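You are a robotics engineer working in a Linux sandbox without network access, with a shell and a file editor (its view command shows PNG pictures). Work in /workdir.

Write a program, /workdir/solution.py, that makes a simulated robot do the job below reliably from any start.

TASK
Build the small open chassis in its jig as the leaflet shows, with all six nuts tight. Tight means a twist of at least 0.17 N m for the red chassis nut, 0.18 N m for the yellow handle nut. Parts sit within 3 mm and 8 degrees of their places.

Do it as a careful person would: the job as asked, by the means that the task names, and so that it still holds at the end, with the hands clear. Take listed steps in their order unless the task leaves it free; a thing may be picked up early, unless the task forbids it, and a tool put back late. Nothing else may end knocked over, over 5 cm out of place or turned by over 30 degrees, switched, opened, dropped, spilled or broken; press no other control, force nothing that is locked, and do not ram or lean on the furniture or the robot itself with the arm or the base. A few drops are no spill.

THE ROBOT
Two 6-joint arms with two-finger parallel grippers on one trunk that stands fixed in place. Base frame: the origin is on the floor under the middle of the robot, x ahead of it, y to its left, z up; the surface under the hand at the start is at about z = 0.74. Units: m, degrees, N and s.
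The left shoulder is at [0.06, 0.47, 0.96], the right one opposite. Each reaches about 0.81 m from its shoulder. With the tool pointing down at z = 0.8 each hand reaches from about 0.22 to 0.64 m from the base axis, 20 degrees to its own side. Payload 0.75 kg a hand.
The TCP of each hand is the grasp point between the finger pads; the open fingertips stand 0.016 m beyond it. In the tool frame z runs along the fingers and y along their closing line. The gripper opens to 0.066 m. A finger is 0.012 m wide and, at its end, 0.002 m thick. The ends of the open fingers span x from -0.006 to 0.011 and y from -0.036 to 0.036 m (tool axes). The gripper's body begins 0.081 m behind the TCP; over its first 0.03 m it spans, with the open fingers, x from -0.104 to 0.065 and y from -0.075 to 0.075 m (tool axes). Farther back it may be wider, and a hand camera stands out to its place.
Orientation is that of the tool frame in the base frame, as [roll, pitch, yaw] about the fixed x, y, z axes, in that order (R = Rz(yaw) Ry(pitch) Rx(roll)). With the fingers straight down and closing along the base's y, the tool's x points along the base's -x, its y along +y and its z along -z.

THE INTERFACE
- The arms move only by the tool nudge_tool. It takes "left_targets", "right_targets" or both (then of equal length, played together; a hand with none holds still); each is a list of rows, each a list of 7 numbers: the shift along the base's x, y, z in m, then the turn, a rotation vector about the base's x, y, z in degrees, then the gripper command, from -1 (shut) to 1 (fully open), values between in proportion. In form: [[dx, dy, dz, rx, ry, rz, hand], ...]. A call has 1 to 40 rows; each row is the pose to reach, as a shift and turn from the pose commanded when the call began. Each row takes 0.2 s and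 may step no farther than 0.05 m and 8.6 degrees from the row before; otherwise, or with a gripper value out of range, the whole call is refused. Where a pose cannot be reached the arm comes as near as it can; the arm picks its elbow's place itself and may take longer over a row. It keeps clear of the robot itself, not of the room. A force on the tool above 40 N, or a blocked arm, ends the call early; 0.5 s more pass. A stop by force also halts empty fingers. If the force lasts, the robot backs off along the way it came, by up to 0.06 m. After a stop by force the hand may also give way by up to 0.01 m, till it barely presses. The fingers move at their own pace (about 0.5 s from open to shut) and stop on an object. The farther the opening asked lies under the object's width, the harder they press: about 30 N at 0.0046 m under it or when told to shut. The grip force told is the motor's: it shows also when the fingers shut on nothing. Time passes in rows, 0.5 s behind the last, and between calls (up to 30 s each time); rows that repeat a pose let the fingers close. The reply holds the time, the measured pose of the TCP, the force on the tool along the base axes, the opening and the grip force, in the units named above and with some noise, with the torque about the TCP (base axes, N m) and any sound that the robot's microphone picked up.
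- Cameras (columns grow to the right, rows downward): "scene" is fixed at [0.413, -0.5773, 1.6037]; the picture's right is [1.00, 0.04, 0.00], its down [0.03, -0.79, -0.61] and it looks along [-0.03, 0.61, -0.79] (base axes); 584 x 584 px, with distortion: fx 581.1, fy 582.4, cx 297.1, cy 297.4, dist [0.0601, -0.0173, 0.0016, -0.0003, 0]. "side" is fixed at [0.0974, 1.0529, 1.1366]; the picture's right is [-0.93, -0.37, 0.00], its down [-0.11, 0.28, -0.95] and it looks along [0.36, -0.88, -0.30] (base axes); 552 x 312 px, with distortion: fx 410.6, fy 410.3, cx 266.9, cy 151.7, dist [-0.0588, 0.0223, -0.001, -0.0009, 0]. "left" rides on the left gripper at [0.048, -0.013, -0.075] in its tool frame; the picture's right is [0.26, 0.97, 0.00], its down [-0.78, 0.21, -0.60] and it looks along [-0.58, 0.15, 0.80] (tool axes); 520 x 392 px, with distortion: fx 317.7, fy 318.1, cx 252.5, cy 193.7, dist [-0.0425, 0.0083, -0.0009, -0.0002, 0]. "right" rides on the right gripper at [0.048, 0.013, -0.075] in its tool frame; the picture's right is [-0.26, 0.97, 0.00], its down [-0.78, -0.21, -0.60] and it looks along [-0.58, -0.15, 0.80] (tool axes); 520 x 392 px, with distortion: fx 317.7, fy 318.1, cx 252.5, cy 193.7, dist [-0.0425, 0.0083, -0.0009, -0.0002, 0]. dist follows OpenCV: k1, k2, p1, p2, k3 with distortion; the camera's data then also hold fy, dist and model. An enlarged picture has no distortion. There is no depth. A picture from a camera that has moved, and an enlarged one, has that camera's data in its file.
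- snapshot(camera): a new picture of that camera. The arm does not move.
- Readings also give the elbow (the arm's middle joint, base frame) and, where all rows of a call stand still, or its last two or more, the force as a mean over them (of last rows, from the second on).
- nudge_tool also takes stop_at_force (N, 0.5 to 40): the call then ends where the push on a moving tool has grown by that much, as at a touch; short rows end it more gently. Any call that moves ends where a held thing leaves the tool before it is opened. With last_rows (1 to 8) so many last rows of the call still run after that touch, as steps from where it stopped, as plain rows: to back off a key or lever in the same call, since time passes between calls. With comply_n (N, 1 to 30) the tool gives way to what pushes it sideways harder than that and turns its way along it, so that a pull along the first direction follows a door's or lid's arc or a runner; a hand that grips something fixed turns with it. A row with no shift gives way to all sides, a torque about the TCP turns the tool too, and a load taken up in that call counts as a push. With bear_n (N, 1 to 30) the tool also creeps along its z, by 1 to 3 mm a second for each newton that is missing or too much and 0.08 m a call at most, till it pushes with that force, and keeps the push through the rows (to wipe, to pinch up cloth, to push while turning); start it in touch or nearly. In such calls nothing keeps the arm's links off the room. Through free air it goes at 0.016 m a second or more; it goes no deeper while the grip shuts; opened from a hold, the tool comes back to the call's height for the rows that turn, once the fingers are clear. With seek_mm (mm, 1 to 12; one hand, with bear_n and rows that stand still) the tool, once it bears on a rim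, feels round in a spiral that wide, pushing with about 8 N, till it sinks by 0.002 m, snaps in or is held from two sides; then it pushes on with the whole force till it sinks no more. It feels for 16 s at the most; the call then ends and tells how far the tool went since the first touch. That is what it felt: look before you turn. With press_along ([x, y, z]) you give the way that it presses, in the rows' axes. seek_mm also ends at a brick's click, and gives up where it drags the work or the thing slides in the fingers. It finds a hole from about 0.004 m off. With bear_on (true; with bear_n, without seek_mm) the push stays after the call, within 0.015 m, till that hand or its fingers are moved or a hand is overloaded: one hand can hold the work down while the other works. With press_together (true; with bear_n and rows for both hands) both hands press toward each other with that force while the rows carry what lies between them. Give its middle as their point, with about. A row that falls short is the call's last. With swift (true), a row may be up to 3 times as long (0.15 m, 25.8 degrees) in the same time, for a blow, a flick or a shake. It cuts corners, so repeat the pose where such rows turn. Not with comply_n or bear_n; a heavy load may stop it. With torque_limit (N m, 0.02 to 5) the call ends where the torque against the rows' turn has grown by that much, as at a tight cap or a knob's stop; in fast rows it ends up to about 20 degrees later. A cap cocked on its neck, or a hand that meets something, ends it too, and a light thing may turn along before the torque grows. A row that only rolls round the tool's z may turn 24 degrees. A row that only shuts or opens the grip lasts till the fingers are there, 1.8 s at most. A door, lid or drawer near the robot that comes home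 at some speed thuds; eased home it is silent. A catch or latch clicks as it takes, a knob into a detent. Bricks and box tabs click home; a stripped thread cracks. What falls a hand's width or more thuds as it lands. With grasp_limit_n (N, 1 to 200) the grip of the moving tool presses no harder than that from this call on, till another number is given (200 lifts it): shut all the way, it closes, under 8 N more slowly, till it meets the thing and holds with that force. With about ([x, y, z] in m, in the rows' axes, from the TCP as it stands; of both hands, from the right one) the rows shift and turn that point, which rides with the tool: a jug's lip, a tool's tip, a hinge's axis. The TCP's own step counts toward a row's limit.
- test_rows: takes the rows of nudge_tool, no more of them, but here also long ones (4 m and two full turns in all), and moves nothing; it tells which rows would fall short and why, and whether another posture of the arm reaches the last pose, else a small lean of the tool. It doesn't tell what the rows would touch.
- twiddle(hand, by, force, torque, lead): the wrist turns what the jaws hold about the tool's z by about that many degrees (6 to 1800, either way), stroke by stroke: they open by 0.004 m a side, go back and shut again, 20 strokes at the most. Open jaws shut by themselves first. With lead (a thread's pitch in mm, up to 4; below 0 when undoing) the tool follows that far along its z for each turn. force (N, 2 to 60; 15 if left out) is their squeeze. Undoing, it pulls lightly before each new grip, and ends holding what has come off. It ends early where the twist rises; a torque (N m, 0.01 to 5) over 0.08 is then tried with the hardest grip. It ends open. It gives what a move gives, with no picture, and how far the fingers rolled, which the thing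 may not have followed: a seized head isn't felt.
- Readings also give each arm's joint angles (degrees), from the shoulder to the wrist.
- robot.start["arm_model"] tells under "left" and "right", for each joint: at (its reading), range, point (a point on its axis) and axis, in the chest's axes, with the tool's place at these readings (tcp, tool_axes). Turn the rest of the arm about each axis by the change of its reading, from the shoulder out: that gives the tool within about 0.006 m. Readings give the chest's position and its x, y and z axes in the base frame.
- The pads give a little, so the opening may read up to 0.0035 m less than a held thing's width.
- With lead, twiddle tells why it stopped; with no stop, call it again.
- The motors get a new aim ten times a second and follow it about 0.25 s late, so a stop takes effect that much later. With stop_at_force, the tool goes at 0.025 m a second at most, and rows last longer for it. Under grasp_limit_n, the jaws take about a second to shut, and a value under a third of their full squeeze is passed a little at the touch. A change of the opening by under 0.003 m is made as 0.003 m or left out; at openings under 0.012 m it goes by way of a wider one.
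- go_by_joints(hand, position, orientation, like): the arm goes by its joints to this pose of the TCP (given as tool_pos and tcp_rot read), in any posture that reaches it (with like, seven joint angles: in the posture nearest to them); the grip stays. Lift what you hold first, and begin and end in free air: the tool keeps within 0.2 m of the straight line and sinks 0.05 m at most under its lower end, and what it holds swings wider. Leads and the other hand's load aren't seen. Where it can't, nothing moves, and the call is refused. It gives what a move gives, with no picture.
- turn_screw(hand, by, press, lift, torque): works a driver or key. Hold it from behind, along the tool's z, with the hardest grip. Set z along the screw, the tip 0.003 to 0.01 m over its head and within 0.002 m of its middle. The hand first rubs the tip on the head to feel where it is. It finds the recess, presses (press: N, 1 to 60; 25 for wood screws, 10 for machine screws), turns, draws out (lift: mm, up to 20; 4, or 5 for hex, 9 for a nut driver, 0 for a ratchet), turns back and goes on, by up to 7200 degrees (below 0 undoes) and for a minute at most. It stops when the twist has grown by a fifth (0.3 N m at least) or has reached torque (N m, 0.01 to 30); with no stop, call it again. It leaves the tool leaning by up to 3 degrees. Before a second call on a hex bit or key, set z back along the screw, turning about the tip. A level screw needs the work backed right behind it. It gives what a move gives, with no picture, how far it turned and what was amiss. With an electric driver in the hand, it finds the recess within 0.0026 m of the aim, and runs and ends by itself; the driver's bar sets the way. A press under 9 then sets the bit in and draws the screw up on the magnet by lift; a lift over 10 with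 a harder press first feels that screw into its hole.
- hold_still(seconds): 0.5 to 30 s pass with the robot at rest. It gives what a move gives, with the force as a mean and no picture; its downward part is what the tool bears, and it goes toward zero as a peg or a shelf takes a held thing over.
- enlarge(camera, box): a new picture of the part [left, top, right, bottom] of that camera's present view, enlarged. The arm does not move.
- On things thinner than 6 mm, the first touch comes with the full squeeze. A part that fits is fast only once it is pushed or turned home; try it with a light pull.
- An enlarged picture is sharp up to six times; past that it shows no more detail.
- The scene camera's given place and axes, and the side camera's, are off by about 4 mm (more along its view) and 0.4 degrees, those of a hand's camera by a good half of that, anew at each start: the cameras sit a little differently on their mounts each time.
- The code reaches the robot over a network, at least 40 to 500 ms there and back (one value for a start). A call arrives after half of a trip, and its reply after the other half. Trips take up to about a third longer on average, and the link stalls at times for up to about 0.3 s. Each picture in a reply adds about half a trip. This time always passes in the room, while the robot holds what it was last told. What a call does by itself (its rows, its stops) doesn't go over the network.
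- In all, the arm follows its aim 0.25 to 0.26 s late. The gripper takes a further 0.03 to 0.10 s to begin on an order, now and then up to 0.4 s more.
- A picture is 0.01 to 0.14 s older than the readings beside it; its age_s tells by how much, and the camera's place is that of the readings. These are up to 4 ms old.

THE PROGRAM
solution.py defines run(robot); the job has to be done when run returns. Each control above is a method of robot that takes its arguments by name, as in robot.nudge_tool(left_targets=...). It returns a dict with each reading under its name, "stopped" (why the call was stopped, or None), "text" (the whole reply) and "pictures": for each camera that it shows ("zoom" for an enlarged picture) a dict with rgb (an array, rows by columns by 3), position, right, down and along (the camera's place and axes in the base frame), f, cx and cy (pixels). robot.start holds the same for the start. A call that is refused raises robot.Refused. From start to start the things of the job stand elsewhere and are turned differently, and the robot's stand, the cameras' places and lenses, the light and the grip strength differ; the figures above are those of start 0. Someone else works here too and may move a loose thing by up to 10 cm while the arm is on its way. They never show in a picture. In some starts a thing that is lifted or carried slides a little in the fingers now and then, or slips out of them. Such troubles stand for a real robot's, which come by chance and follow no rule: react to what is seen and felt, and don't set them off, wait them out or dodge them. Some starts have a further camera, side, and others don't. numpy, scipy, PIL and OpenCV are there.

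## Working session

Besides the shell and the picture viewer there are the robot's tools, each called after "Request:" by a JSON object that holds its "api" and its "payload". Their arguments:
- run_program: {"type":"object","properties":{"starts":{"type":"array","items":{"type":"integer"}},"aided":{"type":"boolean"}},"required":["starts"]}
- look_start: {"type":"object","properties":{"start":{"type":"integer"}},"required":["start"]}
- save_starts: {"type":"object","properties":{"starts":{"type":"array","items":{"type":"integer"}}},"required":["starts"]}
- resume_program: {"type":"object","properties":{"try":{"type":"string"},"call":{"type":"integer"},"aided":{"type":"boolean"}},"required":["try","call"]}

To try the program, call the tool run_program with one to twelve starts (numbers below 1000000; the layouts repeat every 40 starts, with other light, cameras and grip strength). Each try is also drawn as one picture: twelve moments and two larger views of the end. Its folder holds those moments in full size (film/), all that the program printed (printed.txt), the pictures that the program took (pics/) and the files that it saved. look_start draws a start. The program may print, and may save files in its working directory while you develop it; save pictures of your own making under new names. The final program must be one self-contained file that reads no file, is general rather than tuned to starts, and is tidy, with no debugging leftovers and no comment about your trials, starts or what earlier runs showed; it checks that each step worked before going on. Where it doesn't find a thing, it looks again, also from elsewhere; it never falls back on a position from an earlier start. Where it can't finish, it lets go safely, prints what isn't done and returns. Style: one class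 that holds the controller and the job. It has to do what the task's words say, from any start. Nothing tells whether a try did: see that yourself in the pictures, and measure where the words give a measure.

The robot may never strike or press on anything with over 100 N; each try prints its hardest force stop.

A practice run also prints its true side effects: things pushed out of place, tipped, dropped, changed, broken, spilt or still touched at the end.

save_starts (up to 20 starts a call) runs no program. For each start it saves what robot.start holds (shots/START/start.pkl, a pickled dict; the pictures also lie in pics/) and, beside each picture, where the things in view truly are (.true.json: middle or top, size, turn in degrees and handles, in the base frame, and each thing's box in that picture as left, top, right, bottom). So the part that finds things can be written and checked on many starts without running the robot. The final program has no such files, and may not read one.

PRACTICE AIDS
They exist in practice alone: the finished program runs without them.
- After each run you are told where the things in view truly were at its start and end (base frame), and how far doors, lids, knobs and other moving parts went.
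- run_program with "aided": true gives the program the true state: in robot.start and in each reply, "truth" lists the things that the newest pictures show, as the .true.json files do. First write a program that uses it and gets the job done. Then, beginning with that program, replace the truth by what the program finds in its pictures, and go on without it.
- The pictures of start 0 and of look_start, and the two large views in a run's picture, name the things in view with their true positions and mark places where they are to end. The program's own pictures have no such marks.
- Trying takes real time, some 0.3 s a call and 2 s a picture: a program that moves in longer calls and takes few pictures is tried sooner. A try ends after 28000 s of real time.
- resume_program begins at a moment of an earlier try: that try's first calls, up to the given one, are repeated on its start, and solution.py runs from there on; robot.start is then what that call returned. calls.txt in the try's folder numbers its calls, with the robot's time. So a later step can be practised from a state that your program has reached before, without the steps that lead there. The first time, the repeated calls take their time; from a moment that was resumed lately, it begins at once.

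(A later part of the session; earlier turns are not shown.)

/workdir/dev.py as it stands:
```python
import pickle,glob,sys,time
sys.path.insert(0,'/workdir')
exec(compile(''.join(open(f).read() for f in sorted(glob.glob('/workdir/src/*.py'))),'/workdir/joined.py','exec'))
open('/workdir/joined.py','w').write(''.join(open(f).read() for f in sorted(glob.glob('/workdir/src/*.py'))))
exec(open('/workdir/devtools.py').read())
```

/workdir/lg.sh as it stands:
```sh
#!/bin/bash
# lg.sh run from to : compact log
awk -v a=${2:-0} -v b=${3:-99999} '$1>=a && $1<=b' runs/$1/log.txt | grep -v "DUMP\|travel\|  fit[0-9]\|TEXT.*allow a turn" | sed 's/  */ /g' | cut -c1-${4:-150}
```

```bash
cd /workdir; ./lg.sh 027_start43 500 1100 520 | grep -v "^[ 0-9]*s [a-z]*\[" | head -60
```

```text
 503 780s measured red [-0.2 -0.5 6.0 0.1 -0.1 -0.1] F [1.6 0.8 4.3] gap 30.4
 505 784s felt (-0.9)
 508 784s measured red [-0.2 -0.6 6.0 0.2 -0.1 -0.1] F [-19.3 -11.0 3.6] gap 30.4
 557 907s felt 21.8/14 (-1.2) (0.1) 21.8/18 (-0.9) (-0.2) 21.8/13 (-0.5) (0.4) 21.8/14 (-0.2) (0.2) 21.8/6 (-0.9) (-0.6) 21.8/-1 (-0.7) (-0.5) 21.8/16 (-0.6) (0.0) 21.8/17 (-0.2) (0.1) 21.8/16 (0.1) (0.2) 21.8/13 (0.4) (-0.3) 21.8/13 (-0.2) (-0.4) 21.8/19 (-0.6) (0.0) 21.8/8 (-0.1) (-0.7) 21.8/17 (-1.4) (0.6) 21.8/21 (0.4) (0.8) 21.8/18 (-0.4) (-0.0)
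 560 907s measured red [0.2 -0.3 4.0 0.3 -0.1 -0.2] F [-20.1 -11.5 3.2] gap 30.8
 608 1028s felt 21.8/15 (0.5) (0.2) 21.8/14 (-0.3) (-0.1) 21.8/10 (-0.2) (-0.6) 21.8/11 (-0.3) (-0.3) 21.8/13 (-1.5) (0.5) 21.8/15 (-1.0) (-0.0) 21.8/14 (-0.1) (0.9) 21.8/15 (0.1) (-0.4) 21.8/12 (-1.0) (0.5) 21.8/14 (-0.3) (-0.6) 21.8/15 (-1.4) (0.7) 21.8/17 (-0.2) (0.4) 21.8/15 (-0.1) (-0.4) 21.8/20 (-0.6) (0.1) 21.8/12 (-0.8) (-0.5) 21.8/16 (-0.5) (0.1)
 611 1028s measured red [0.2 -0.4 2.0 0.3 -0.2 -0.3] F [-20.5 -11.8 2.5] gap 30.8
 644 1112s felt 21.8/18 (0.2) (-0.2) 21.8/12 (-0.8) (0.5) 21.8/15 (-0.6) (-0.9) 21.8/17 (-1.3) (0.3) 21.8/17 (-1.1) (-0.2) 21.8/14 (-0.7) (-0.2) 21.8/14 (-0.3) (0.1) 21.8/16 (-0.5) (-0.5) 21.8/17 (-0.9) (0.1) 21.8/5 (-0.0) (0.3) 21.8/27 (-0.4) (-0.5)
 647 1112s measured red [0.1 -0.3 0.6 0.3 -0.3 -0.5] F [-21.2 -10.2 3.1] gap 30.8
 654 1123s felt 30.8/26 30.8/26 30.8/26 30.8/17 30.8/18 30.8/13
 663 1136s felt 21.5/21 21.5/27 21.5/26 21.5/27 21.5/14 21.5/17
 672 1149s felt 21.5/25 21.5/31 21.5/29 21.5/21 21.5/16 21.5/14
 681 1163s felt 21.5/23 21.5/25 21.5/8 21.5/30 21.5/24 21.5/13
 690 1177s felt 21.5/24 21.5/29 21.5/18 21.5/29 21.5/17 21.5/18
 699 1190s felt 21.5/24 21.5/25 21.5/32 21.5/22 21.5/25 21.5/27
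 704 1196s felt 21.5/39 21.5/39 21.5/52 21.8/62
 704 1196s PULLED True
 710 1201s measured red [0.1 -0.1 0.2 0.3 -0.4 -0.2] F [13.5 9.0 -6.9] gap 31.6
 710 1201s TIGHT red [60.3 -90.0 62.7 0.5 -0.2 -60.2]
 711 1203s PLAN red right cost 0.1 w 24.0 tip [0.0 0.0 6.0] lean 0 from [-92.7 -371.9 0.0 0.0 0.0 28.9] to [-129.9 -60.2 0.0 0.0 0.0 0.0] relay 3.4s
 720 1222s settle 1 q3 118 [0.7 1.6 4.0 -0.0 -0.6 -0.1]
 723 1227s picked gap 22.2 sq 27.6 tips in part [0.1 -0.1 6.6]
 728 1235s measured red [-0.5 1.1 13.5 0.2 0.3 0.2] F [2.4 2.5 4.2] gap 22.2
 732 1241s DELIVERED red [-130.4 -60.3 0.0 -0.0 0.0 58.9] False
 733 1242s PLAN red left cost 0.3 w 24.0 tip [0.0 0.0 6.4] lean 5 from [-130.4 -60.3 0.0 -0.0 0.0 58.9] to [59.9 90.1 62.5 0.0 0.0 0.0] 0.0s
 744 1272s settle 0 q3 63 [0.8 -1.3 4.5 -0.2 -0.0 0.2]
 747 1277s picked gap 21.5 sq 27.9 tips in part [-0.8 -1.3 8.2]
 752 1282s measured red [0.6 1.0 24.2 0.4 -0.5 0.0] F [2.6 -3.6 4.1] gap 21.5
 756 1287s settle 4 q3 49 [1.0 -0.7 5.8 -0.1 -0.2 0.3]
 759 1287s measured red [1.4 -0.2 18.4 -0.1 -0.2 0.3] F [15.7 -11.8 -3.7] gap 21.5
 759 1287s settle 0 q3 49 [1.1 -0.6 5.7 -0.1 -0.2 0.3]
 763 1290s measured red [-0.9 0.4 7.5 -0.7 -0.6 0.6] F [-14.0 9.6 0.8] gap 21.5
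 768 1294s measured red [-0.0 -0.4 6.3 0.3 -0.1 -0.8] F [2.5 -2.1 -6.8] gap 30.4
 768 1294s DELIVERED red [59.9 90.3 68.8 0.0 0.0 89.2] True
 769 1296s STROKES left lean 0 -236 315
 773 1302s measured red [0.0 0.1 6.3 0.3 -0.1 -2.1] F [23.1 -17.4 0.2] gap 30.4
 775 1308s felt (-0.7)
 778 1308s measured red [0.1 0.2 6.3 0.3 -0.1 -1.3] F [21.9 -15.2 -2.7] gap 30.4
 784 1333s felt 23.4/3 (-2.3) (0.2) 23.0/1 (-1.2) (-0.5)
 787 1333s measured red [0.2 0.0 4.5 0.3 -0.3 -2.4] F [23.3 -15.6 -2.9] gap 31.2
 794 1359s felt 21.8/5 (-3.1) (-1.1) 21.8/5 (-1.8) (-0.1)
 797 1359s measured red [0.2 -0.0 2.8 0.2 -0.2 -3.4] F [4.6 -2.6 -4.1] gap 30.8
 803 1384s felt 21.8/5 (1.9) (0.5) 21.8/8 (0.6) (-0.4)
 806 1384s measured red [0.3 -0.2 4.4 0.4 -1.4 -3.0] F [16.7 -11.5 -4.2] gap 30.8
 811 1402s STOPPED stopped in row 9 (left hand): the held thing left the tool; the commanded pose is now the measured one
 811 1402s TEXT ['stopped in row 9 (left hand): the held thing left the tool; the commanded pose is now the measured one']
 811 1402s SETBACK RuntimeError('stopped in row 9 (left hand): the held thing left the tool; the commanded pose is now the measured one') < next_step:2178 next_step:2020 tighten:2161 tighten:1962 run_down:1920 swing:2149 swing:1893 follow:1098
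 820 1414s SURVEY [538.3 130.4 802.5] missing {} 1s
 821 1417s STROKES left lean 10 -304 180
 823 1425s felt 22.6/23 (-2.7) (0.2)
 826 1425s measured red [-6.1 5.0 5.1 0.3 -1.7 -3.4] F [7.4 -5.0 2.8] gap 30.8
 828 1432s felt (-1.1)
 831 1432s measured red [-6.5 5.1 4.9 0.2 -1.2 -2.9] F [-12.3 10.2 0.2] gap 30.8
 832 1441s STOPPED stopped in row 34 (left hand): the held thing left the tool; the commanded pose is now the measured one
 832 1441s SETBACK RuntimeError('stopped in row 34 (left hand): the held thing left the tool; the commanded pose is now the measured one') < next_step:2178 next_step:2020 tighten:2161 tighten:1962 run_down:1920 swing:2149 swing:1893 follow:1098
 841 1453s SURVEY [538.3 130.4 802.5] missing {} 1s
 842 1456s STROKES left lean 15 -64 45
 847 1465s measured red [-5.8 3.1 3.6 0.6 -1.6 -4.3] F [-11.4 6.5 1.2] gap 30.8
 849 1469s felt (-1.5)
 852 1469s measured red [-5.5 3.6 3.5 0.8 -2.4 -3.3] F [18.4 -10.6 -3.4] gap 30.8
```

```bash
cd /workdir; ./lg.sh 027_start46 450 1160 520 | grep -v "^[ 0-9]*s [a-z]*\[" | grep -v settle | head -110
```

```text
 457 655s measured long [0.4 -0.7 57.9 -0.4 1.0 -0.0] F [-17.8 11.2 0.0] gap 19.1
 483 680s measured long [-1.3 1.1 48.8 -0.5 1.2 -0.3] F [-16.3 10.5 0.7] gap 19.1
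 487 684s measured long [-0.5 -0.5 -0.2 -0.2 0.3 0.1] F [9.3 -5.2 9.6] gap 19.1
 492 688s measured long [-0.6 -0.4 -0.1 -0.1 0.6 0.2] F [5.4 -3.5 -5.6] gap 26.2
 492 688s DELIVERED long [59.0 -0.5 22.5 -0.0 -0.0 90.2] True
 493 690s PLAN long left cost 0.1 w 20.0 tip [0.0 0.0 6.0] lean 0 from [-76.1 234.0 0.0 -0.0 -0.0 4.6] to [-60.0 0.4 22.6 0.0 -0.0 90.0] 0.0s
 505 713s picked gap 19.1 sq 32.8 tips in part [0.6 -0.0 7.6]
 510 721s measured long [-1.2 -0.8 63.6 0.2 0.1 -0.4] F [1.0 -1.5 3.5] gap 19.1
 522 731s measured long [0.6 -0.9 56.7 0.3 0.1 0.1] F [6.3 -7.1 -3.6] gap 19.1
 526 733s measured long [-0.7 -0.1 51.9 0.5 0.6 -0.0] F [-3.0 3.1 1.7] gap 19.1
 530 736s measured long [-0.7 -0.8 61.2 0.4 0.8 0.0] F [1.1 -1.8 -7.0] gap 19.1
 538 742s measured long [0.4 -1.2 58.4 -1.3 -0.2 -0.1] F [-6.0 6.0 -3.3] gap 19.1
 549 751s measured long [-1.4 -0.2 50.9 -0.6 0.6 0.2] F [-6.1 6.6 1.8] gap 19.1
 553 754s measured long [-3.0 0.3 46.7 -0.4 1.2 0.3] F [-9.2 9.8 0.4] gap 19.1
 557 758s measured long [-0.1 0.0 -0.6 -0.4 0.1 -0.2] F [-6.2 7.2 5.0] gap 19.1
 562 762s measured long [-0.2 0.1 -0.2 -0.2 0.2 -0.1] F [1.7 -2.3 -6.3] gap 26.2
 562 762s DELIVERED long [-61.3 1.1 22.6 -0.0 0.0 -90.1] True
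 563 764s PLAN cross left cost 1.7 w 20.0 tip [-20.0 0.0 6.9] lean 10 from [-40.0 298.0 -0.0 0.0 -0.0 177.9] to [-0.6 -90.0 42.5 0.0 0.0 0.0] 0.0s
 575 786s picked gap 19.1 sq 32.7 tips in part [18.8 0.1 7.5]
 580 796s measured cross [0.3 -0.0 39.8 -0.4 0.3 0.7] F [-5.4 6.8 1.1] gap 19.1
 607 821s measured cross [2.3 -1.8 39.9 1.4 0.5 0.9] F [-14.3 18.3 -1.6] gap 19.1
 615 827s measured cross [1.6 -1.1 37.9 -0.1 -1.1 0.5] F [7.0 -7.2 -2.0] gap 19.1
 625 836s measured cross [-0.2 0.2 30.6 0.9 -0.3 0.4] F [-14.2 18.5 -0.8] gap 19.1
 629 840s measured cross [0.4 0.2 0.6 0.2 -0.1 0.1] F [-0.9 0.5 4.0] gap 19.1
 634 843s measured cross [0.5 -0.2 0.4 -0.1 0.3 0.2] F [0.7 -1.2 -6.2] gap 26.2
 634 843s DELIVERED cross [-0.5 -90.0 42.5 -0.0 0.0 -179.5] True
 635 846s PLAN cross left cost 0.6 w 20.0 tip [-30.0 0.0 6.4] lean 5 from [-83.6 391.7 0.0 0.0 -0.0 165.7] to [0.6 90.0 42.6 0.0 0.0 0.0] 0.0s
 653 877s picked gap 19.1 sq 33.1 tips in part [27.5 -0.0 7.7]
 658 886s measured cross [-1.3 1.6 41.0 -0.2 -0.1 0.8] F [1.0 -1.3 3.3] gap 19.1
 680 906s measured cross [1.3 -2.0 38.0 -0.5 -0.5 0.1] F [-5.6 4.2 -3.6] gap 19.1
 685 910s measured cross [0.3 -0.0 30.5 0.1 0.2 0.1] F [-4.6 3.2 2.9] gap 19.1
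 689 913s measured cross [1.7 -1.2 0.6 0.0 0.1 -0.2] F [-1.0 1.3 7.2] gap 19.1
 694 917s measured cross [1.7 -1.4 0.4 -0.6 0.2 -0.1] F [1.9 -0.6 -7.6] gap 26.2
 694 917s DELIVERED cross [1.8 88.7 42.6 -0.0 0.0 -179.9] True
 695 919s PLAN red right cost 1.5 w 24.0 tip [0.0 0.0 8.5] lean 30 from [210.0 -347.1 -0.0 -0.0 -0.0 -50.2] to [59.4 -90.4 62.5 0.0 0.0 0.0] 0.0s
 709 952s picked gap 22.4 sq 32.9 tips in part [-0.0 -0.1 10.2]
 714 958s measured red [-0.2 0.8 22.9 -0.9 -0.2 -0.2] F [2.3 2.6 3.6] gap 21.3
 732 975s measured red [0.0 0.4 17.4 -1.7 0.6 0.2] F [-11.2 -10.3 -1.4] gap 21.3
 752 993s measured red [0.3 0.8 17.0 0.2 -0.6 -0.5] F [13.2 12.2 0.0] gap 21.3
 756 996s measured red [-1.6 0.1 10.3 -0.0 0.2 -0.4] F [-7.5 -6.2 1.6] gap 21.3
 760 998s measured red [-0.1 -0.5 7.2 0.1 0.1 -0.4] F [-12.3 -10.5 1.6] gap 21.3
 765 1002s measured red [0.1 -0.5 6.2 0.2 -0.0 -0.0] F [14.2 15.3 -4.5] gap 30.4
 765 1002s DELIVERED red [59.0 -90.3 68.8 -0.0 -0.0 -15.0] True
 766 1004s STROKES left lean 40 -54 45
 774 1028s measured red [-0.3 0.1 6.3 0.2 -0.2 0.4] F [-2.4 0.4 2.8] gap 31.0
 777 1034s felt (-1.4)
 780 1034s measured red [-0.2 0.4 6.1 0.5 -0.5 0.1] F [14.7 -10.9 -6.5] gap 31.0
 830 1160s felt 23.3/17 (0.1) (-1.3) 23.3/20 (-1.3) (-0.2) 23.1/22 (0.1) (-0.6) 21.8/-13 (0.4) (-0.4) 21.8/22 (0.1) (-0.1) 21.8/23 (0.2) (-1.2) 21.8/23 (-0.7) (0.3) 21.8/20 (0.4) (-0.2) 21.8/17 (0.7) (-0.7) 21.8/22 (-0.5) (0.2) 21.8/24 (0.2) (1.4) 21.8/14 (1.7) (-0.2) 21.8/20 (0.1) (-0.7) 21.8/13 (0.4) (0.6) 21.8/21 (0.3) (0.2) 21.8/21 (0.6) (-0.3)
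 833 1160s measured red [0.1 0.1 4.1 0.3 -0.5 -0.1] F [14.4 -11.4 -6.4] gap 30.8
 881 1285s felt 21.8/18 (0.8) (-0.8) 21.8/19 (-0.8) (0.9) 21.8/14 (0.9) (0.0) 21.8/16 (0.3) (-0.4) 21.8/22 (-0.2) (0.3) 21.8/17 (0.8) (-0.5) 21.8/17 (0.8) (0.2) 21.8/16 (0.9) (0.1) 21.8/18 (0.8) (-1.1) 21.8/22 (-0.2) (-0.1) 21.8/15 (0.5) (-0.3) 21.8/17 (-0.4) (-0.4) 21.8/20 (1.1) (0.8) 21.8/15 (1.4) (-0.6) 21.8/16 (-0.4) (-0.1) 21.8/-2 (0.3) (0.4)
 884 1285s measured red [0.9 2.9 4.8 -2.0 -2.0 -0.1] F [11.5 -9.8 -7.0] gap 30.8
 935 1414s felt 21.8/18 (5.2) (-0.0) 21.8/16 (0.4) (0.3) 22.0/-10 (-1.0) (0.9) 21.8/17 (1.4) (-0.2) 21.8/16 (0.4) (1.0) 21.8/17 (0.9) (-0.0) 21.8/18 (0.7) (-1.1) 21.8/20 (0.5) (0.3) 21.8/18 (0.8) (-0.1) 21.8/18 (0.6) (0.3) 21.8/17 (0.9) (0.8) 21.8/16 (0.3) (-0.8) 21.8/15 (0.5) (-1.0) 21.8/16 (-0.2) (0.7) 21.8/20 (0.8) (-0.3) 21.8/13 (0.3) (0.9)
 938 1414s measured red [0.9 2.2 2.1 -1.6 -2.1 0.2] F [13.2 -11.6 -6.3] gap 30.8
 976 1509s felt 21.8/19 (-0.6) (-0.4) 21.8/20 (-0.7) (-0.1) 22.0/22 (0.1) (-0.0) 21.8/22 (0.1) (-1.0) 23.1/35 (-0.9) (1.0) 23.1/27 (0.6) (0.6) 23.1/27 (-0.0) (-0.2) 23.1/29 (-0.2) (-0.9) 23.1/25 (-0.6) (0.3) 23.1/22 (0.7) (0.2) 23.1/28 (0.2) (0.6) 23.1/32 (-0.6) (-0.9)
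 979 1509s measured red [-0.9 2.5 1.5 -1.4 -1.4 0.2] F [13.4 -12.0 -5.6] gap 31.2
 998 1557s felt 23.1/33 (-0.5) (1.2) 23.1/31 (0.1) (0.1) 23.1/32 (-0.6) (-0.1) 23.1/26 (-0.7) (-0.7) 23.1/33 (-1.7) (-0.1) 23.1/32 (-0.1) (-1.1)
1001 1557s measured red [-1.7 3.0 1.4 -1.4 -1.1 0.5] F [13.1 -9.6 -6.2] gap 31.2
1020 1605s felt 23.1/25 (-0.1) (0.4) 23.1/30 (-0.1) (0.2) 23.1/31 (-0.4) (-0.1) 23.1/36 (-0.4) (0.2) 23.1/34 (-0.0) (-0.5) 23.1/38 (-0.3) (-0.1)
1023 1605s measured red [-1.2 2.3 1.8 -1.1 -1.4 0.7] F [14.8 -11.6 -5.8] gap 31.2
1050 1676s felt 23.1/27 (-1.2) (-0.0) 23.1/36 (-0.7) (1.4) 23.1/34 (0.5) (-0.8) 22.9/33 (-1.2) (-0.3) 22.9/34 (-0.3) (-0.0) 22.9/7 (0.2) (-0.9) 22.9/40 (-1.2) (1.2) 22.9/39 (0.8) (-0.7) 22.9/25 (-0.3) (-0.5)
1053 1676s measured red [-2.0 2.8 1.3 -1.0 -0.3 0.9] F [14.6 -10.7 -7.8] gap 30.8
1068 1716s felt 22.9/32 (-0.9) (0.1) 22.9/5 (-0.3) (0.5) 22.9/34 (0.8) (0.0) 22.9/34 (-0.3) (0.6) 22.9/27 (0.4) (0.5)
1071 1716s measured red [-1.0 2.3 1.8 -0.9 -1.7 1.6] F [11.4 -9.2 -6.5] gap 30.8
1098 1787s felt 22.4/40 (0.3) (0.3) 22.9/25 (-0.3) (-0.7) 22.7/30 (-0.5) (0.2) 22.4/40 (0.3) (-0.6) 22.4/30 (-0.2) (-0.5) 22.7/31 (-0.0) (0.2) 22.7/27 (-0.1) (0.8) 22.7/34 (-0.0) (-1.0) 22.4/3 (-0.5) (0.1)
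1101 1787s measured red [-1.2 2.8 1.6 -1.0 -1.5 1.7] F [14.1 -11.3 -6.2] gap 31.5
1122 1842s felt 22.4/29 (0.0) (0.7) 22.4/30 (0.9) (-0.4) 22.4/35 (0.7) (-0.4) 22.2/29 (-0.3) (0.9) 22.4/31 (0.0) (0.1) 22.4/35 (0.2) (0.2) 22.4/30 (-0.0) (-0.4)
1125 1842s measured red [-1.4 2.9 1.2 -0.9 -0.3 1.8] F [7.7 -6.0 -6.9] gap 31.5
1137 1874s felt 22.2/32 (-0.7) (-0.6) 22.4/34 (-0.4) (-0.2) 22.2/37 (0.1) (-0.2) 22.2/36 (-0.2) (-0.1)
1140 1874s measured red [-1.7 2.9 1.1 -0.9 -0.2 2.0] F [14.2 -10.0 -6.1] gap 31.2
1149 1899s felt 22.0/34 (0.0) (-0.3) 22.0/31 (0.2) (-0.4) 22.0/30 (-0.1) (-0.0)
1152 1899s measured red [-1.8 2.8 1.3 -0.9 -0.8 2.0] F [14.2 -10.7 -6.2] gap 31.0
1152 1899s SETBACK RuntimeError('the red nut does not run down') < next_step:2178 next_step:2020 tighten:2161 tighten:1962 run_down:1926
1159 1909s SURVEY [539.7 20.0 802.6] missing {} 1s
1160 1912s STROKES left lean 35 -52 45
```

View /workdir/runs/027_start15/film.png

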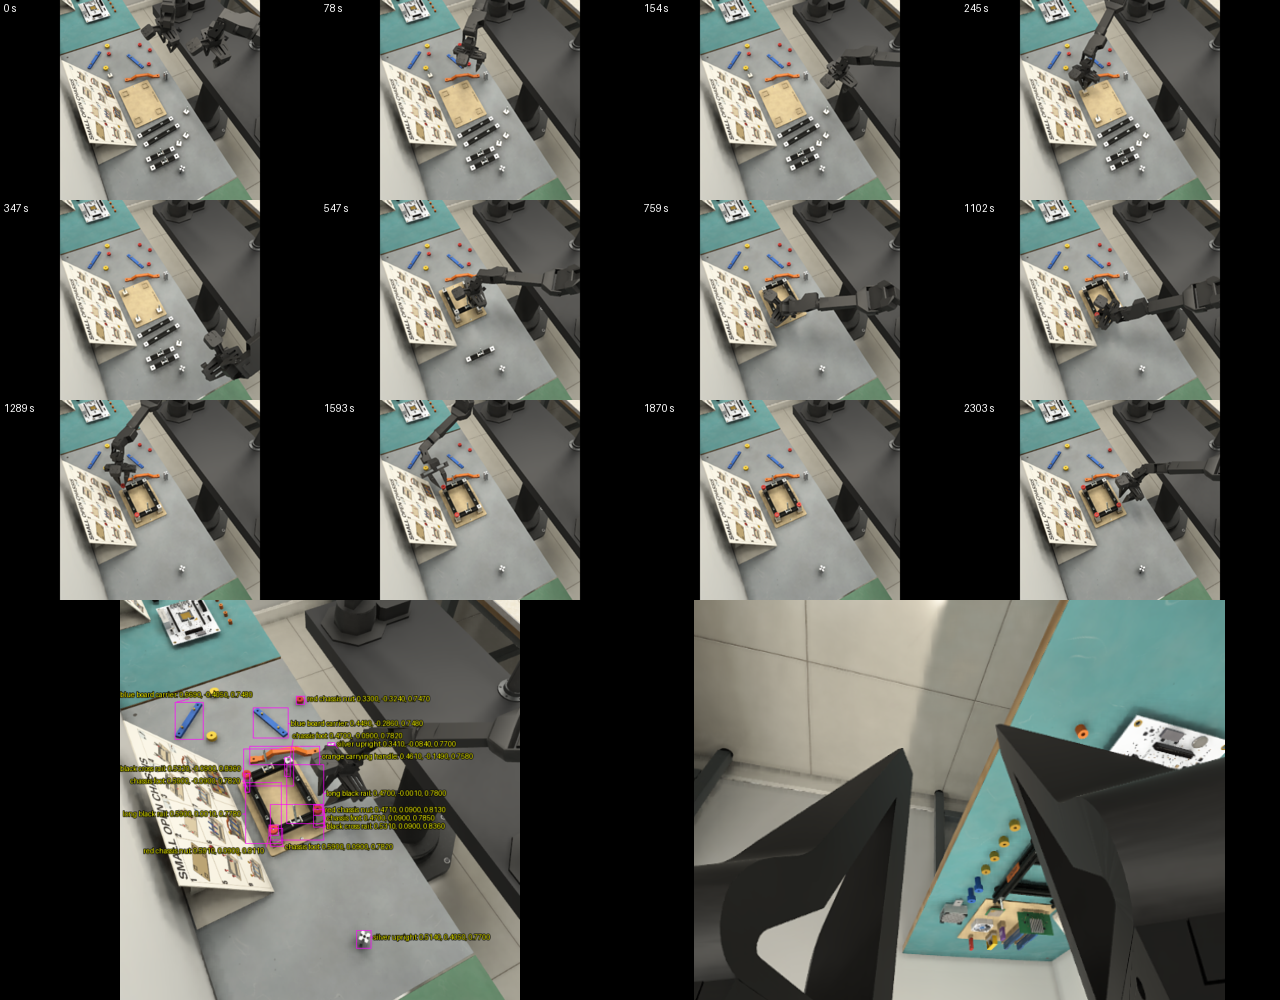

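```bash
cd /workdir; cat r2.py dbg.py; sed -n 876,892p runs/027_start46/calls.txt | cut -c1-400; ls runs/027_start46/state*
```

```text
from dbg import *
d,c0,a,b,hand=sys.argv[1],int(sys.argv[2]),int(sys.argv[3]),int(sys.argv[4]),sys.argv[5]
s=replay(d,c0); arm=s.arms[hand]; print('extra',f1(arm.extra.T/DEG),'errors',f1(arm.errors[:6]/DEG))
for k in range(a,b):
    if k not in s.robot.replies: continue
    r=s.robot.replies[k]; ChassisBuilder.read(s,r)
    print(k,f1(arm.q/DEG),f1((apply(arm.tool,PAD)-s.jig.pose[:3,3])*1e3),'F',f1(arm.force),[l[:110] for l in r['text'].split('\n') if 'reach' in l])
from dev import *
exec(open('/workdir/expbase.py').read())
def log(*a): print(*a)
def state(d,call): return X.load(Record(),glob.glob(f'runs/{d}/state_{call}_*')[0])

from util import loadpic
def picmap(d):
    calls=[int(l.split()[0]) for l in open(f'runs/{d}/calls.txt') if l.split()[3:4]==['enlarge']]
    pics=sorted(glob.glob(f'runs/{d}/pics/*_zoom.png'),key=lambda f:int(f.split('/')[-1].split('_')[0]))
    return dict(zip(calls[-len(pics):],pics))
class Replay:
    """gives stored replies by call number"""
    class Refused(Exception): pass
    def __init__(s,d,x):
        s.pics=picmap(d); s.x=x; s.replies={}
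        if os.path.exists(f'runs/{d}/replies.pkl'):
            f=open(f'runs/{d}/replies.pkl','rb')
            try:
                while True: k,r=pickle.load(f); s.replies[k]=r
            except EOFError: pass
    def enlarge(s,**k): return dict(pictures=dict(zoom=loadpic(s.pics[s.x.ncall])))
    def __getattr__(s,name):
        return lambda **k: s.replies[s.x.ncall]
def replay(d,call):
    s=state(d,call); s.robot=Replay(d,s); s.save=False; return s
def at_picture(s,arm,call):
    p=loadpic(s.robot.pics[call]); arm.q=joints_for(inverse(arm.shoulder)@camera_pose(p)@inverse(arm.given_mount)); s.update_tool(arm); s.ncall=call-1
876 1273.1 s nudge_tool
877 1273.9 s nudge_tool
878 1277.2 s nudge_tool
879 1281.0 s nudge_tool
880 1281.8 s nudge_tool
881 1285.0 s nudge_tool
882 1285.2 s enlarge
883 1285.3 s enlarge
884 1285.5 s enlarge
885 1287.0 s nudge_tool
886 1288.0 s nudge_tool
887 1289.0 s nudge_tool
888 1292.7 s nudge_tool
889 1293.5 s nudge_tool
890 1297.1 s nudge_tool
891 1300.7 s nudge_tool
892 1301.5 s nudge_tool
runs/027_start46/state_102_224.5_-50.pkl
runs/027_start46/state_1153_1900.9_-42.pkl
runs/027_start46/state_1160_1911.6_-48.pkl
runs/027_start46/state_131_251.6_-52.pkl
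runs/027_start46/state_148_291.8_60.pkl
runs/027_start46/state_157_303.3_60.pkl
runs/027_start46/state_1602_2951.1_-43.pkl
runs/027_start46/state_1609_2961.1_-48.pkl
runs/027_start46/state_1662_3063.6_60.pkl
runs/027_start46/state_1670_3088.4_-48.pkl
runs/027_start46/state_1704_3132.6_-32.pkl
runs/027_start46/state_1711_3142.3_-43.pkl
runs/027_start46/state_173_342.6_-63.pkl
runs/027_start46/state_1745_3197.4_60.pkl
runs/027_start46/state_1759_3221.1_60.pkl
runs/027_start46/state_1939_3403.8_60.pkl
runs/027_start46/state_2003_3566.8_-53.pkl
runs/027_start46/state_2012_3578.9_-47.pkl
runs/027_start46/state_2018_3591.5_-53.pkl
runs/027_start46/state_2025_3600.7_-47.pkl
runs/027_start46/state_354_496.0_-30.pkl
runs/027_start46/state_370_533.3_59.pkl
runs/027_start46/state_379_545.0_59.pkl
runs/027_start46/state_395_584.4_-63.pkl
runs/027_start46/state_426_613.5_-37.pkl
runs/027_start46/state_439_635.1_-28.pkl
runs/027_start46/state_44_147.9_60.pkl
runs/027_start46/state_493_689.6_-34.pkl
runs/027_start46/state_506_714.1_-23.pkl
runs/027_start46/state_563_763.8_-47.pkl
runs/027_start46/state_576_787.0_-13.pkl
runs/027_start46/state_57_173.2_-52.pkl
runs/027_start46/state_635_845.6_-53.pkl
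runs/027_start46/state_654_878.4_6.pkl
runs/027_start46/state_695_919.0_-38.pkl
runs/027_start46/state_710_953.6_60.pkl
runs/027_start46/state_766_1003.5_60.pkl
runs/027_start46/state_85_198.9_-44.pkl
```

```bash
cd /workdir; export OMP_NUM_THREADS=1; python3 r2.py 027_start46 766 858 900 left | sed 's/\[\]$//'
```

```text
extra [-0.1 0.1 -0.2 -0.0 0.3 -0.1 -0.1 0.2 -0.1 0.1 0.3 0.0] errors [-0.7 -0.4 -0.6 0.8 4.3 -1.5]
858 [-33.5 63.3 38.0 -40.6 61.3 79.1] [60.0 -92.0 77.7] F [-18.4 11.2 3.0] 
859 [-33.5 63.3 38.0 -40.5 61.2 78.8] [60.3 -92.3 78.0] F [-11.2 7.5 0.1] 
860 [-41.7 46.5 71.6 -19.5 20.2 27.9] [58.5 -90.5 75.7] F [14.3 -10.9 -7.1] 
861 [-33.4 62.9 39.0 -40.6 60.8 79.1] [59.9 -90.6 76.6] F [-17.7 12.2 2.8] 
862 [-33.5 62.6 39.6 -40.9 60.2 79.3] [59.9 -91.1 76.7] F [16.5 -10.9 -0.7] 
863 [-41.9 46.2 72.0 -18.9 19.8 27.0] [57.6 -90.6 76.7] F [14.5 -10.8 -6.5] 
864 [-33.5 63.2 38.2 -40.4 61.2 79.2] [60.1 -91.6 77.2] F [-18.3 10.5 4.9] 
865 [-33.5 63.5 37.6 -40.4 61.4 78.7] [60.3 -92.4 77.4] F [19.8 -13.1 -0.3] 
866 [-41.8 46.3 71.9 -18.8 20.2 26.9] [57.7 -90.0 76.4] F [7.6 -5.2 -6.7] 
867 [-33.4 63.3 38.2 -40.5 61.1 78.8] [61.0 -90.7 76.2] F [-19.3 12.5 3.8] 
868 [-33.4 63.3 37.8 -40.2 61.6 78.6] [60.5 -90.8 77.6] F [-16.4 9.6 0.1] 
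869 [-41.8 46.4 71.8 -19.0 19.8 26.9] [58.5 -90.6 76.2] F [15.4 -11.5 -6.8] 
870 [-33.4 62.9 38.7 -40.6 60.9 79.0] [60.5 -91.0 77.6] F [-17.4 10.2 2.8] 
871 [-33.5 63.0 38.2 -40.4 61.4 79.0] [60.4 -91.3 80.0] F [-0.1 0.7 -1.0] 
872 [-41.9 46.5 71.3 -18.7 20.1 26.5] [59.0 -92.0 77.3] F [14.9 -11.9 -6.3] 
873 [-33.6 62.8 39.0 -40.6 60.5 79.6] [60.0 -92.1 77.8] F [-17.8 10.8 4.9] 
874 [-33.6 63.2 38.1 -40.7 60.8 79.3] [60.6 -93.2 77.8] F [19.8 -11.8 -1.0] 
875 [-41.8 46.5 71.6 -19.3 20.1 27.4] [58.7 -90.7 75.7] F [14.6 -11.0 -6.6] 
876 [-33.4 63.2 38.3 -40.5 61.1 79.3] [60.6 -90.8 75.9] F [-17.6 11.4 2.8] 
877 [-33.5 63.6 37.6 -40.2 61.4 78.9] [61.2 -91.3 76.4] F [10.6 -7.6 -0.1] 
878 [-41.9 46.5 71.4 -18.6 20.2 26.7] [58.8 -91.1 76.2] F [14.9 -12.4 -6.6] 
879 [-33.5 63.7 37.1 -40.0 61.6 78.6] [61.0 -91.8 76.5] F [-0.9 -1.0 3.6] 
880 [-33.6 64.5 35.1 -39.4 62.9 77.9] [61.6 -92.9 79.1] F [-16.5 12.0 -0.6] 
881 [-41.8 46.3 71.7 -18.7 20.3 26.8] [57.8 -90.3 76.6] F [11.5 -9.8 -7.0] 
885 [-42.0 46.0 70.9 -16.9 19.8 25.5] [63.3 -93.5 86.4] F [4.1 -3.2 -6.5] 
886 [-42.0 46.2 72.0 -17.2 19.5 26.0] [59.0 -89.8 77.1] F [3.9 -3.3 2.5] 
887 [-42.0 46.1 70.9 -17.1 20.3 25.6] [61.6 -93.2 84.8] F [-3.0 2.2 -1.5] 
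888 [-33.9 62.5 37.9 -40.0 60.9 78.8] [60.7 -95.4 85.5] F [-18.6 10.9 5.0] 
889 [-33.9 62.5 37.4 -39.8 61.4 78.6] [60.7 -95.8 88.3] F [-23.3 14.7 -0.2] 
890 [-42.1 46.0 71.9 -16.8 19.2 25.5] [60.0 -91.5 80.2] F [13.4 -11.1 -6.8] 
891 [-33.7 62.5 38.9 -40.0 60.5 78.8] [60.6 -92.5 80.6] F [-20.5 12.4 4.0] 
892 [-33.7 62.7 38.4 -40.0 60.7 78.8] [60.6 -93.1 80.6] F [-0.4 -0.7 -0.3] 
893 [-41.9 46.0 71.8 -17.4 19.7 26.2] [60.6 -89.8 80.4] F [12.1 -9.6 -6.6] 
894 [-34.0 63.0 38.0 -39.7 61.1 78.6] [58.5 -94.5 79.2] F [7.6 -6.0 3.3] 
895 [-34.0 62.9 38.1 -39.6 61.1 78.5] [58.3 -94.4 80.0] F [-6.1 3.9 0.1] 
896 [-42.1 46.0 71.6 -16.4 19.8 24.9] [60.2 -90.8 80.9] F [14.0 -11.7 -5.7] 
897 [-33.9 62.5 38.6 -40.0 60.7 78.7] [59.2 -94.0 81.4] F [-20.3 12.6 4.0] 
898 [-33.9 62.7 38.0 -39.7 61.2 78.3] [59.3 -94.0 82.6] F [-15.9 11.1 0.6] 
899 [-41.9 46.3 71.3 -18.0 19.9 26.8] [60.7 -91.8 79.7] F [12.2 -9.5 -6.7] 
```

```bash
cd /workdir; export OMP_NUM_THREADS=1; python3 r2.py 027_start46 1153 0 0 left; python3 r2.py 027_start43 812 770 812 left | sed 's/\[\]$//'; python3 r2.py 027_start15 1124 1075 1124 left | sed 's/\[\]$//'; cat r5.py
```

```text
extra [-0.1 0.5 -0.2 0.0 0.1 -0.8 -0.1 0.2 -0.6 0.7 0.3 -0.1] errors [-0.7 -0.4 -0.6 0.8 4.3 -1.5]
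extra [0.1 -0.1 -0.2 -0.2 -0.2 0.3 0.0 -0.0 0.3 0.0 -0.0 0.2] errors [0.8 -0.2 0.2 -2.0 0.5 -0.7]
770 [-35.3 57.5 32.6 2.0 89.0 0.2] [62.4 91.3 116.4] F [23.1 -17.4 0.2] 
774 [-35.3 58.4 38.3 1.8 82.6 0.1] [61.2 90.9 77.3] F [3.2 -2.6 4.1] 
775 [-35.2 55.9 43.1 1.8 80.4 -157.0] [60.2 91.7 77.5] F [21.9 -15.2 -2.7] 
779 [-35.6 55.7 43.9 2.3 79.7 157.1] [59.6 91.4 76.0] F [12.6 -11.2 -0.5] 
780 [-35.6 55.4 44.5 2.3 79.1 157.1] [59.9 91.5 75.9] F [4.0 -3.1 -0.2] 
781 [-35.2 55.5 43.8 1.6 80.0 -157.4] [58.9 91.1 77.8] F [5.7 -3.8 -5.8] 
782 [-35.6 56.0 43.1 2.3 80.2 156.6] [60.2 91.2 76.4] F [16.3 -11.2 0.4] 
783 [-35.5 56.0 43.2 2.1 80.1 156.9] [60.4 91.1 76.3] F [19.5 -14.4 2.3] 
784 [-35.4 55.9 43.4 1.8 80.1 -157.7] [59.1 89.9 76.4] F [23.3 -15.6 -2.9] 
788 [-35.4 55.8 43.5 2.1 80.0 -157.8] [59.8 90.9 76.4] F [5.5 -4.6 2.6] 
789 [-35.6 56.2 43.3 2.2 79.9 156.9] [60.0 91.2 73.4] F [23.0 -16.5 -0.9] 
790 [-35.6 56.1 43.5 2.2 79.7 156.9] [60.1 91.2 73.3] F [3.8 -3.4 -0.2] 
791 [-35.4 56.1 43.2 1.8 80.1 -157.6] [59.4 89.8 74.7] F [23.3 -16.1 -3.4] 
792 [-35.7 56.1 43.4 2.3 79.7 156.7] [60.3 90.6 74.0] F [19.0 -14.4 -1.5] 
793 [-35.7 56.1 43.4 2.3 79.6 156.7] [60.5 90.6 73.9] F [17.3 -12.6 2.0] 
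794 [-35.3 56.4 42.6 2.0 80.4 -157.7] [60.6 90.4 75.0] F [4.6 -2.6 -4.1] 
798 [-35.7 55.8 43.4 2.2 79.9 156.8] [59.8 90.1 76.6] F [13.4 -10.6 0.8] 
799 [-35.7 55.8 43.4 2.3 79.9 156.8] [59.9 90.1 76.6] F [4.8 -3.3 -0.3] 
800 [-35.3 56.4 42.6 1.9 80.4 -157.5] [60.5 90.4 74.5] F [17.6 -11.4 -3.6] 
801 [-35.7 56.0 43.4 2.3 80.0 156.5] [59.6 91.0 74.6] F [20.0 -15.5 1.7] 
802 [-35.7 55.9 43.8 2.3 79.6 156.5] [59.6 90.9 74.6] F [20.2 -14.2 2.0] 
803 [-35.3 56.5 42.8 2.0 80.1 -157.4] [60.7 90.7 72.9] F [16.7 -11.5 -4.2] 
807 [-35.6 56.5 42.1 2.4 81.2 -157.7] [59.3 90.0 76.8] F [-18.3 13.4 -0.9] 
808 [-35.8 56.6 42.2 2.3 80.9 155.9] [59.5 90.0 74.7] F [17.7 -12.9 -2.1] 
809 [-35.8 56.6 42.3 2.5 80.8 155.8] [59.6 90.1 74.7] F [3.8 -3.0 -0.8] 
810 [-35.5 56.5 42.1 2.2 81.3 -157.4] [59.2 90.4 76.9] F [15.3 -10.6 -2.9] 
811 [-34.1 58.5 37.8 2.7 82.6 -42.4] [70.6 100.2 78.5] F [-1.3 0.7 -0.6] 
extra [0.1 -0.0 -0.1 -0.1 0.1 0.1 0.1 -0.0 -0.1 0.2 0.0 0.1] errors [1.3 -0.4 -0.0 -3.6 -0.6 4.3]
1075 [-44.0 50.4 47.0 3.9 83.4 0.9] [-58.6 90.3 114.2] F [2.1 -2.3 5.6] 
1079 [-44.0 52.2 50.4 3.8 78.3 1.2] [-59.2 89.8 79.1] F [1.8 -1.7 3.9] 
1080 [-43.9 50.2 54.4 3.9 76.1 -156.2] [-60.8 90.1 78.0] F [15.4 -15.1 -3.2] 
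1084 [-44.0 50.6 53.9 3.4 76.5 158.0] [-61.0 89.3 77.0] F [7.5 -8.5 0.5] 
1085 [-44.0 50.6 53.9 3.4 76.5 158.0] [-61.0 89.3 77.0] F [-4.2 3.7 -0.4] 
1086 [-43.7 50.8 53.8 3.7 76.3 -156.2] [-59.1 90.6 75.7] F [13.3 -11.2 -4.4] 
1087 [-44.0 50.6 54.3 3.5 76.1 158.2] [-61.2 90.0 74.7] F [-2.9 2.1 0.5] 
1088 [-44.1 50.6 54.3 3.5 76.1 158.2] [-61.3 90.0 74.7] F [-6.2 5.7 0.0] 
1089 [-43.8 50.6 54.3 3.5 76.1 -156.0] [-61.2 89.7 75.2] F [7.9 -8.4 -3.8] 
1093 [-44.1 50.9 53.9 3.7 76.2 157.9] [-60.7 89.4 74.0] F [14.2 -13.6 -0.4] 
1094 [-44.1 51.0 53.8 3.7 76.3 157.9] [-60.7 89.4 74.0] F [-0.7 0.6 -0.4] 
1095 [-43.8 51.0 53.7 3.7 76.4 -156.5] [-60.0 90.3 74.2] F [16.8 -16.0 -3.3] 
1096 [-44.1 50.5 54.2 3.5 76.1 157.8] [-61.3 88.8 76.1] F [0.2 -0.6 -2.5] 
1097 [-44.1 50.6 54.2 3.5 76.1 157.8] [-61.3 88.9 76.1] F [-5.1 6.7 -2.9] 
1098 [-43.8 50.9 53.9 3.5 76.4 -156.7] [-61.2 90.1 73.9] F [13.3 -13.1 -4.1] 
1102 [-43.8 50.7 53.1 3.7 76.5 -156.3] [-57.5 88.1 80.0] F [1.8 -1.3 -6.3] 
1103 [-43.9 50.6 53.2 3.9 76.5 -156.5] [-57.5 88.1 80.9] F [12.4 -12.5 -3.1] 
1104 [-43.9 50.6 53.9 3.9 76.3 -156.5] [-59.8 90.0 77.2] F [1.8 -2.5 4.0] 
1105 [-44.1 51.0 53.5 3.6 76.7 158.0] [-61.0 89.0 75.0] F [7.5 -8.2 -1.4] 
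1106 [-44.1 51.0 53.5 3.6 76.7 158.0] [-61.1 89.1 75.0] F [-8.4 7.2 -2.6] 
1107 [-43.8 50.7 53.7 3.9 76.2 -156.5] [-58.7 89.4 76.8] F [12.8 -12.0 -4.1] 
1108 [-44.2 50.7 53.8 3.7 76.3 158.0] [-60.9 88.3 76.1] F [7.7 -8.4 -0.8] 
1109 [-44.2 50.8 53.8 3.7 76.4 158.0] [-61.0 88.4 76.1] F [-6.4 5.5 0.3] 
1110 [-43.9 50.7 53.9 3.6 76.1 -156.4] [-60.2 88.9 76.3] F [17.0 -17.0 -3.9] 
1114 [-44.2 51.1 53.5 3.9 76.4 157.5] [-59.9 88.5 74.8] F [8.4 -8.3 0.4] 
1115 [-44.2 51.1 53.4 3.9 76.5 157.5] [-59.9 88.5 75.0] F [-8.0 8.7 -0.3] 
1116 [-44.0 51.0 53.4 4.1 76.3 -156.2] [-59.2 88.3 75.8] F [13.3 -12.3 -4.7] 
1117 [-44.1 51.2 53.3 4.0 75.4 157.2] [-56.0 86.7 73.8] F [15.7 -15.7 0.3] 
1118 [-44.1 51.2 53.4 4.0 75.3 157.1] [-55.9 86.5 73.9] F [7.9 -6.7 0.0] 
1119 [-43.9 51.0 53.5 3.9 76.4 -156.6] [-60.0 89.1 74.9] F [7.8 -6.8 -5.0] 
1123 [-42.7 52.5 50.1 4.9 76.9 -32.2] [-44.5 97.0 77.7] F [9.7 -7.0 1.2] 
from dbg import *
for d in sorted(glob.glob(f'runs/{sys.argv[1]}_start*'),key=lambda d:int(d.split('start')[1])):
    fs=sorted(glob.glob(d+'/state_*'),key=lambda f:int(f.split('_')[-3]))
    worst={}
    for f in fs:
        s=X.load(Record(),f)
        for p in s.placed():
            o=(p.pose-s.jig.pose@p.place)[:2,3]*1e3
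            if norm(o)>norm(worst.get(p.kind,(np.zeros(2),))[0]): worst[p.kind]=(o,f.split('_')[-3])
    print(d[9:],' '.join(f"{k[:2]}{f1(o)}@{c}" for k,(o,c) in worst.items() if norm(o)>1.3))
```

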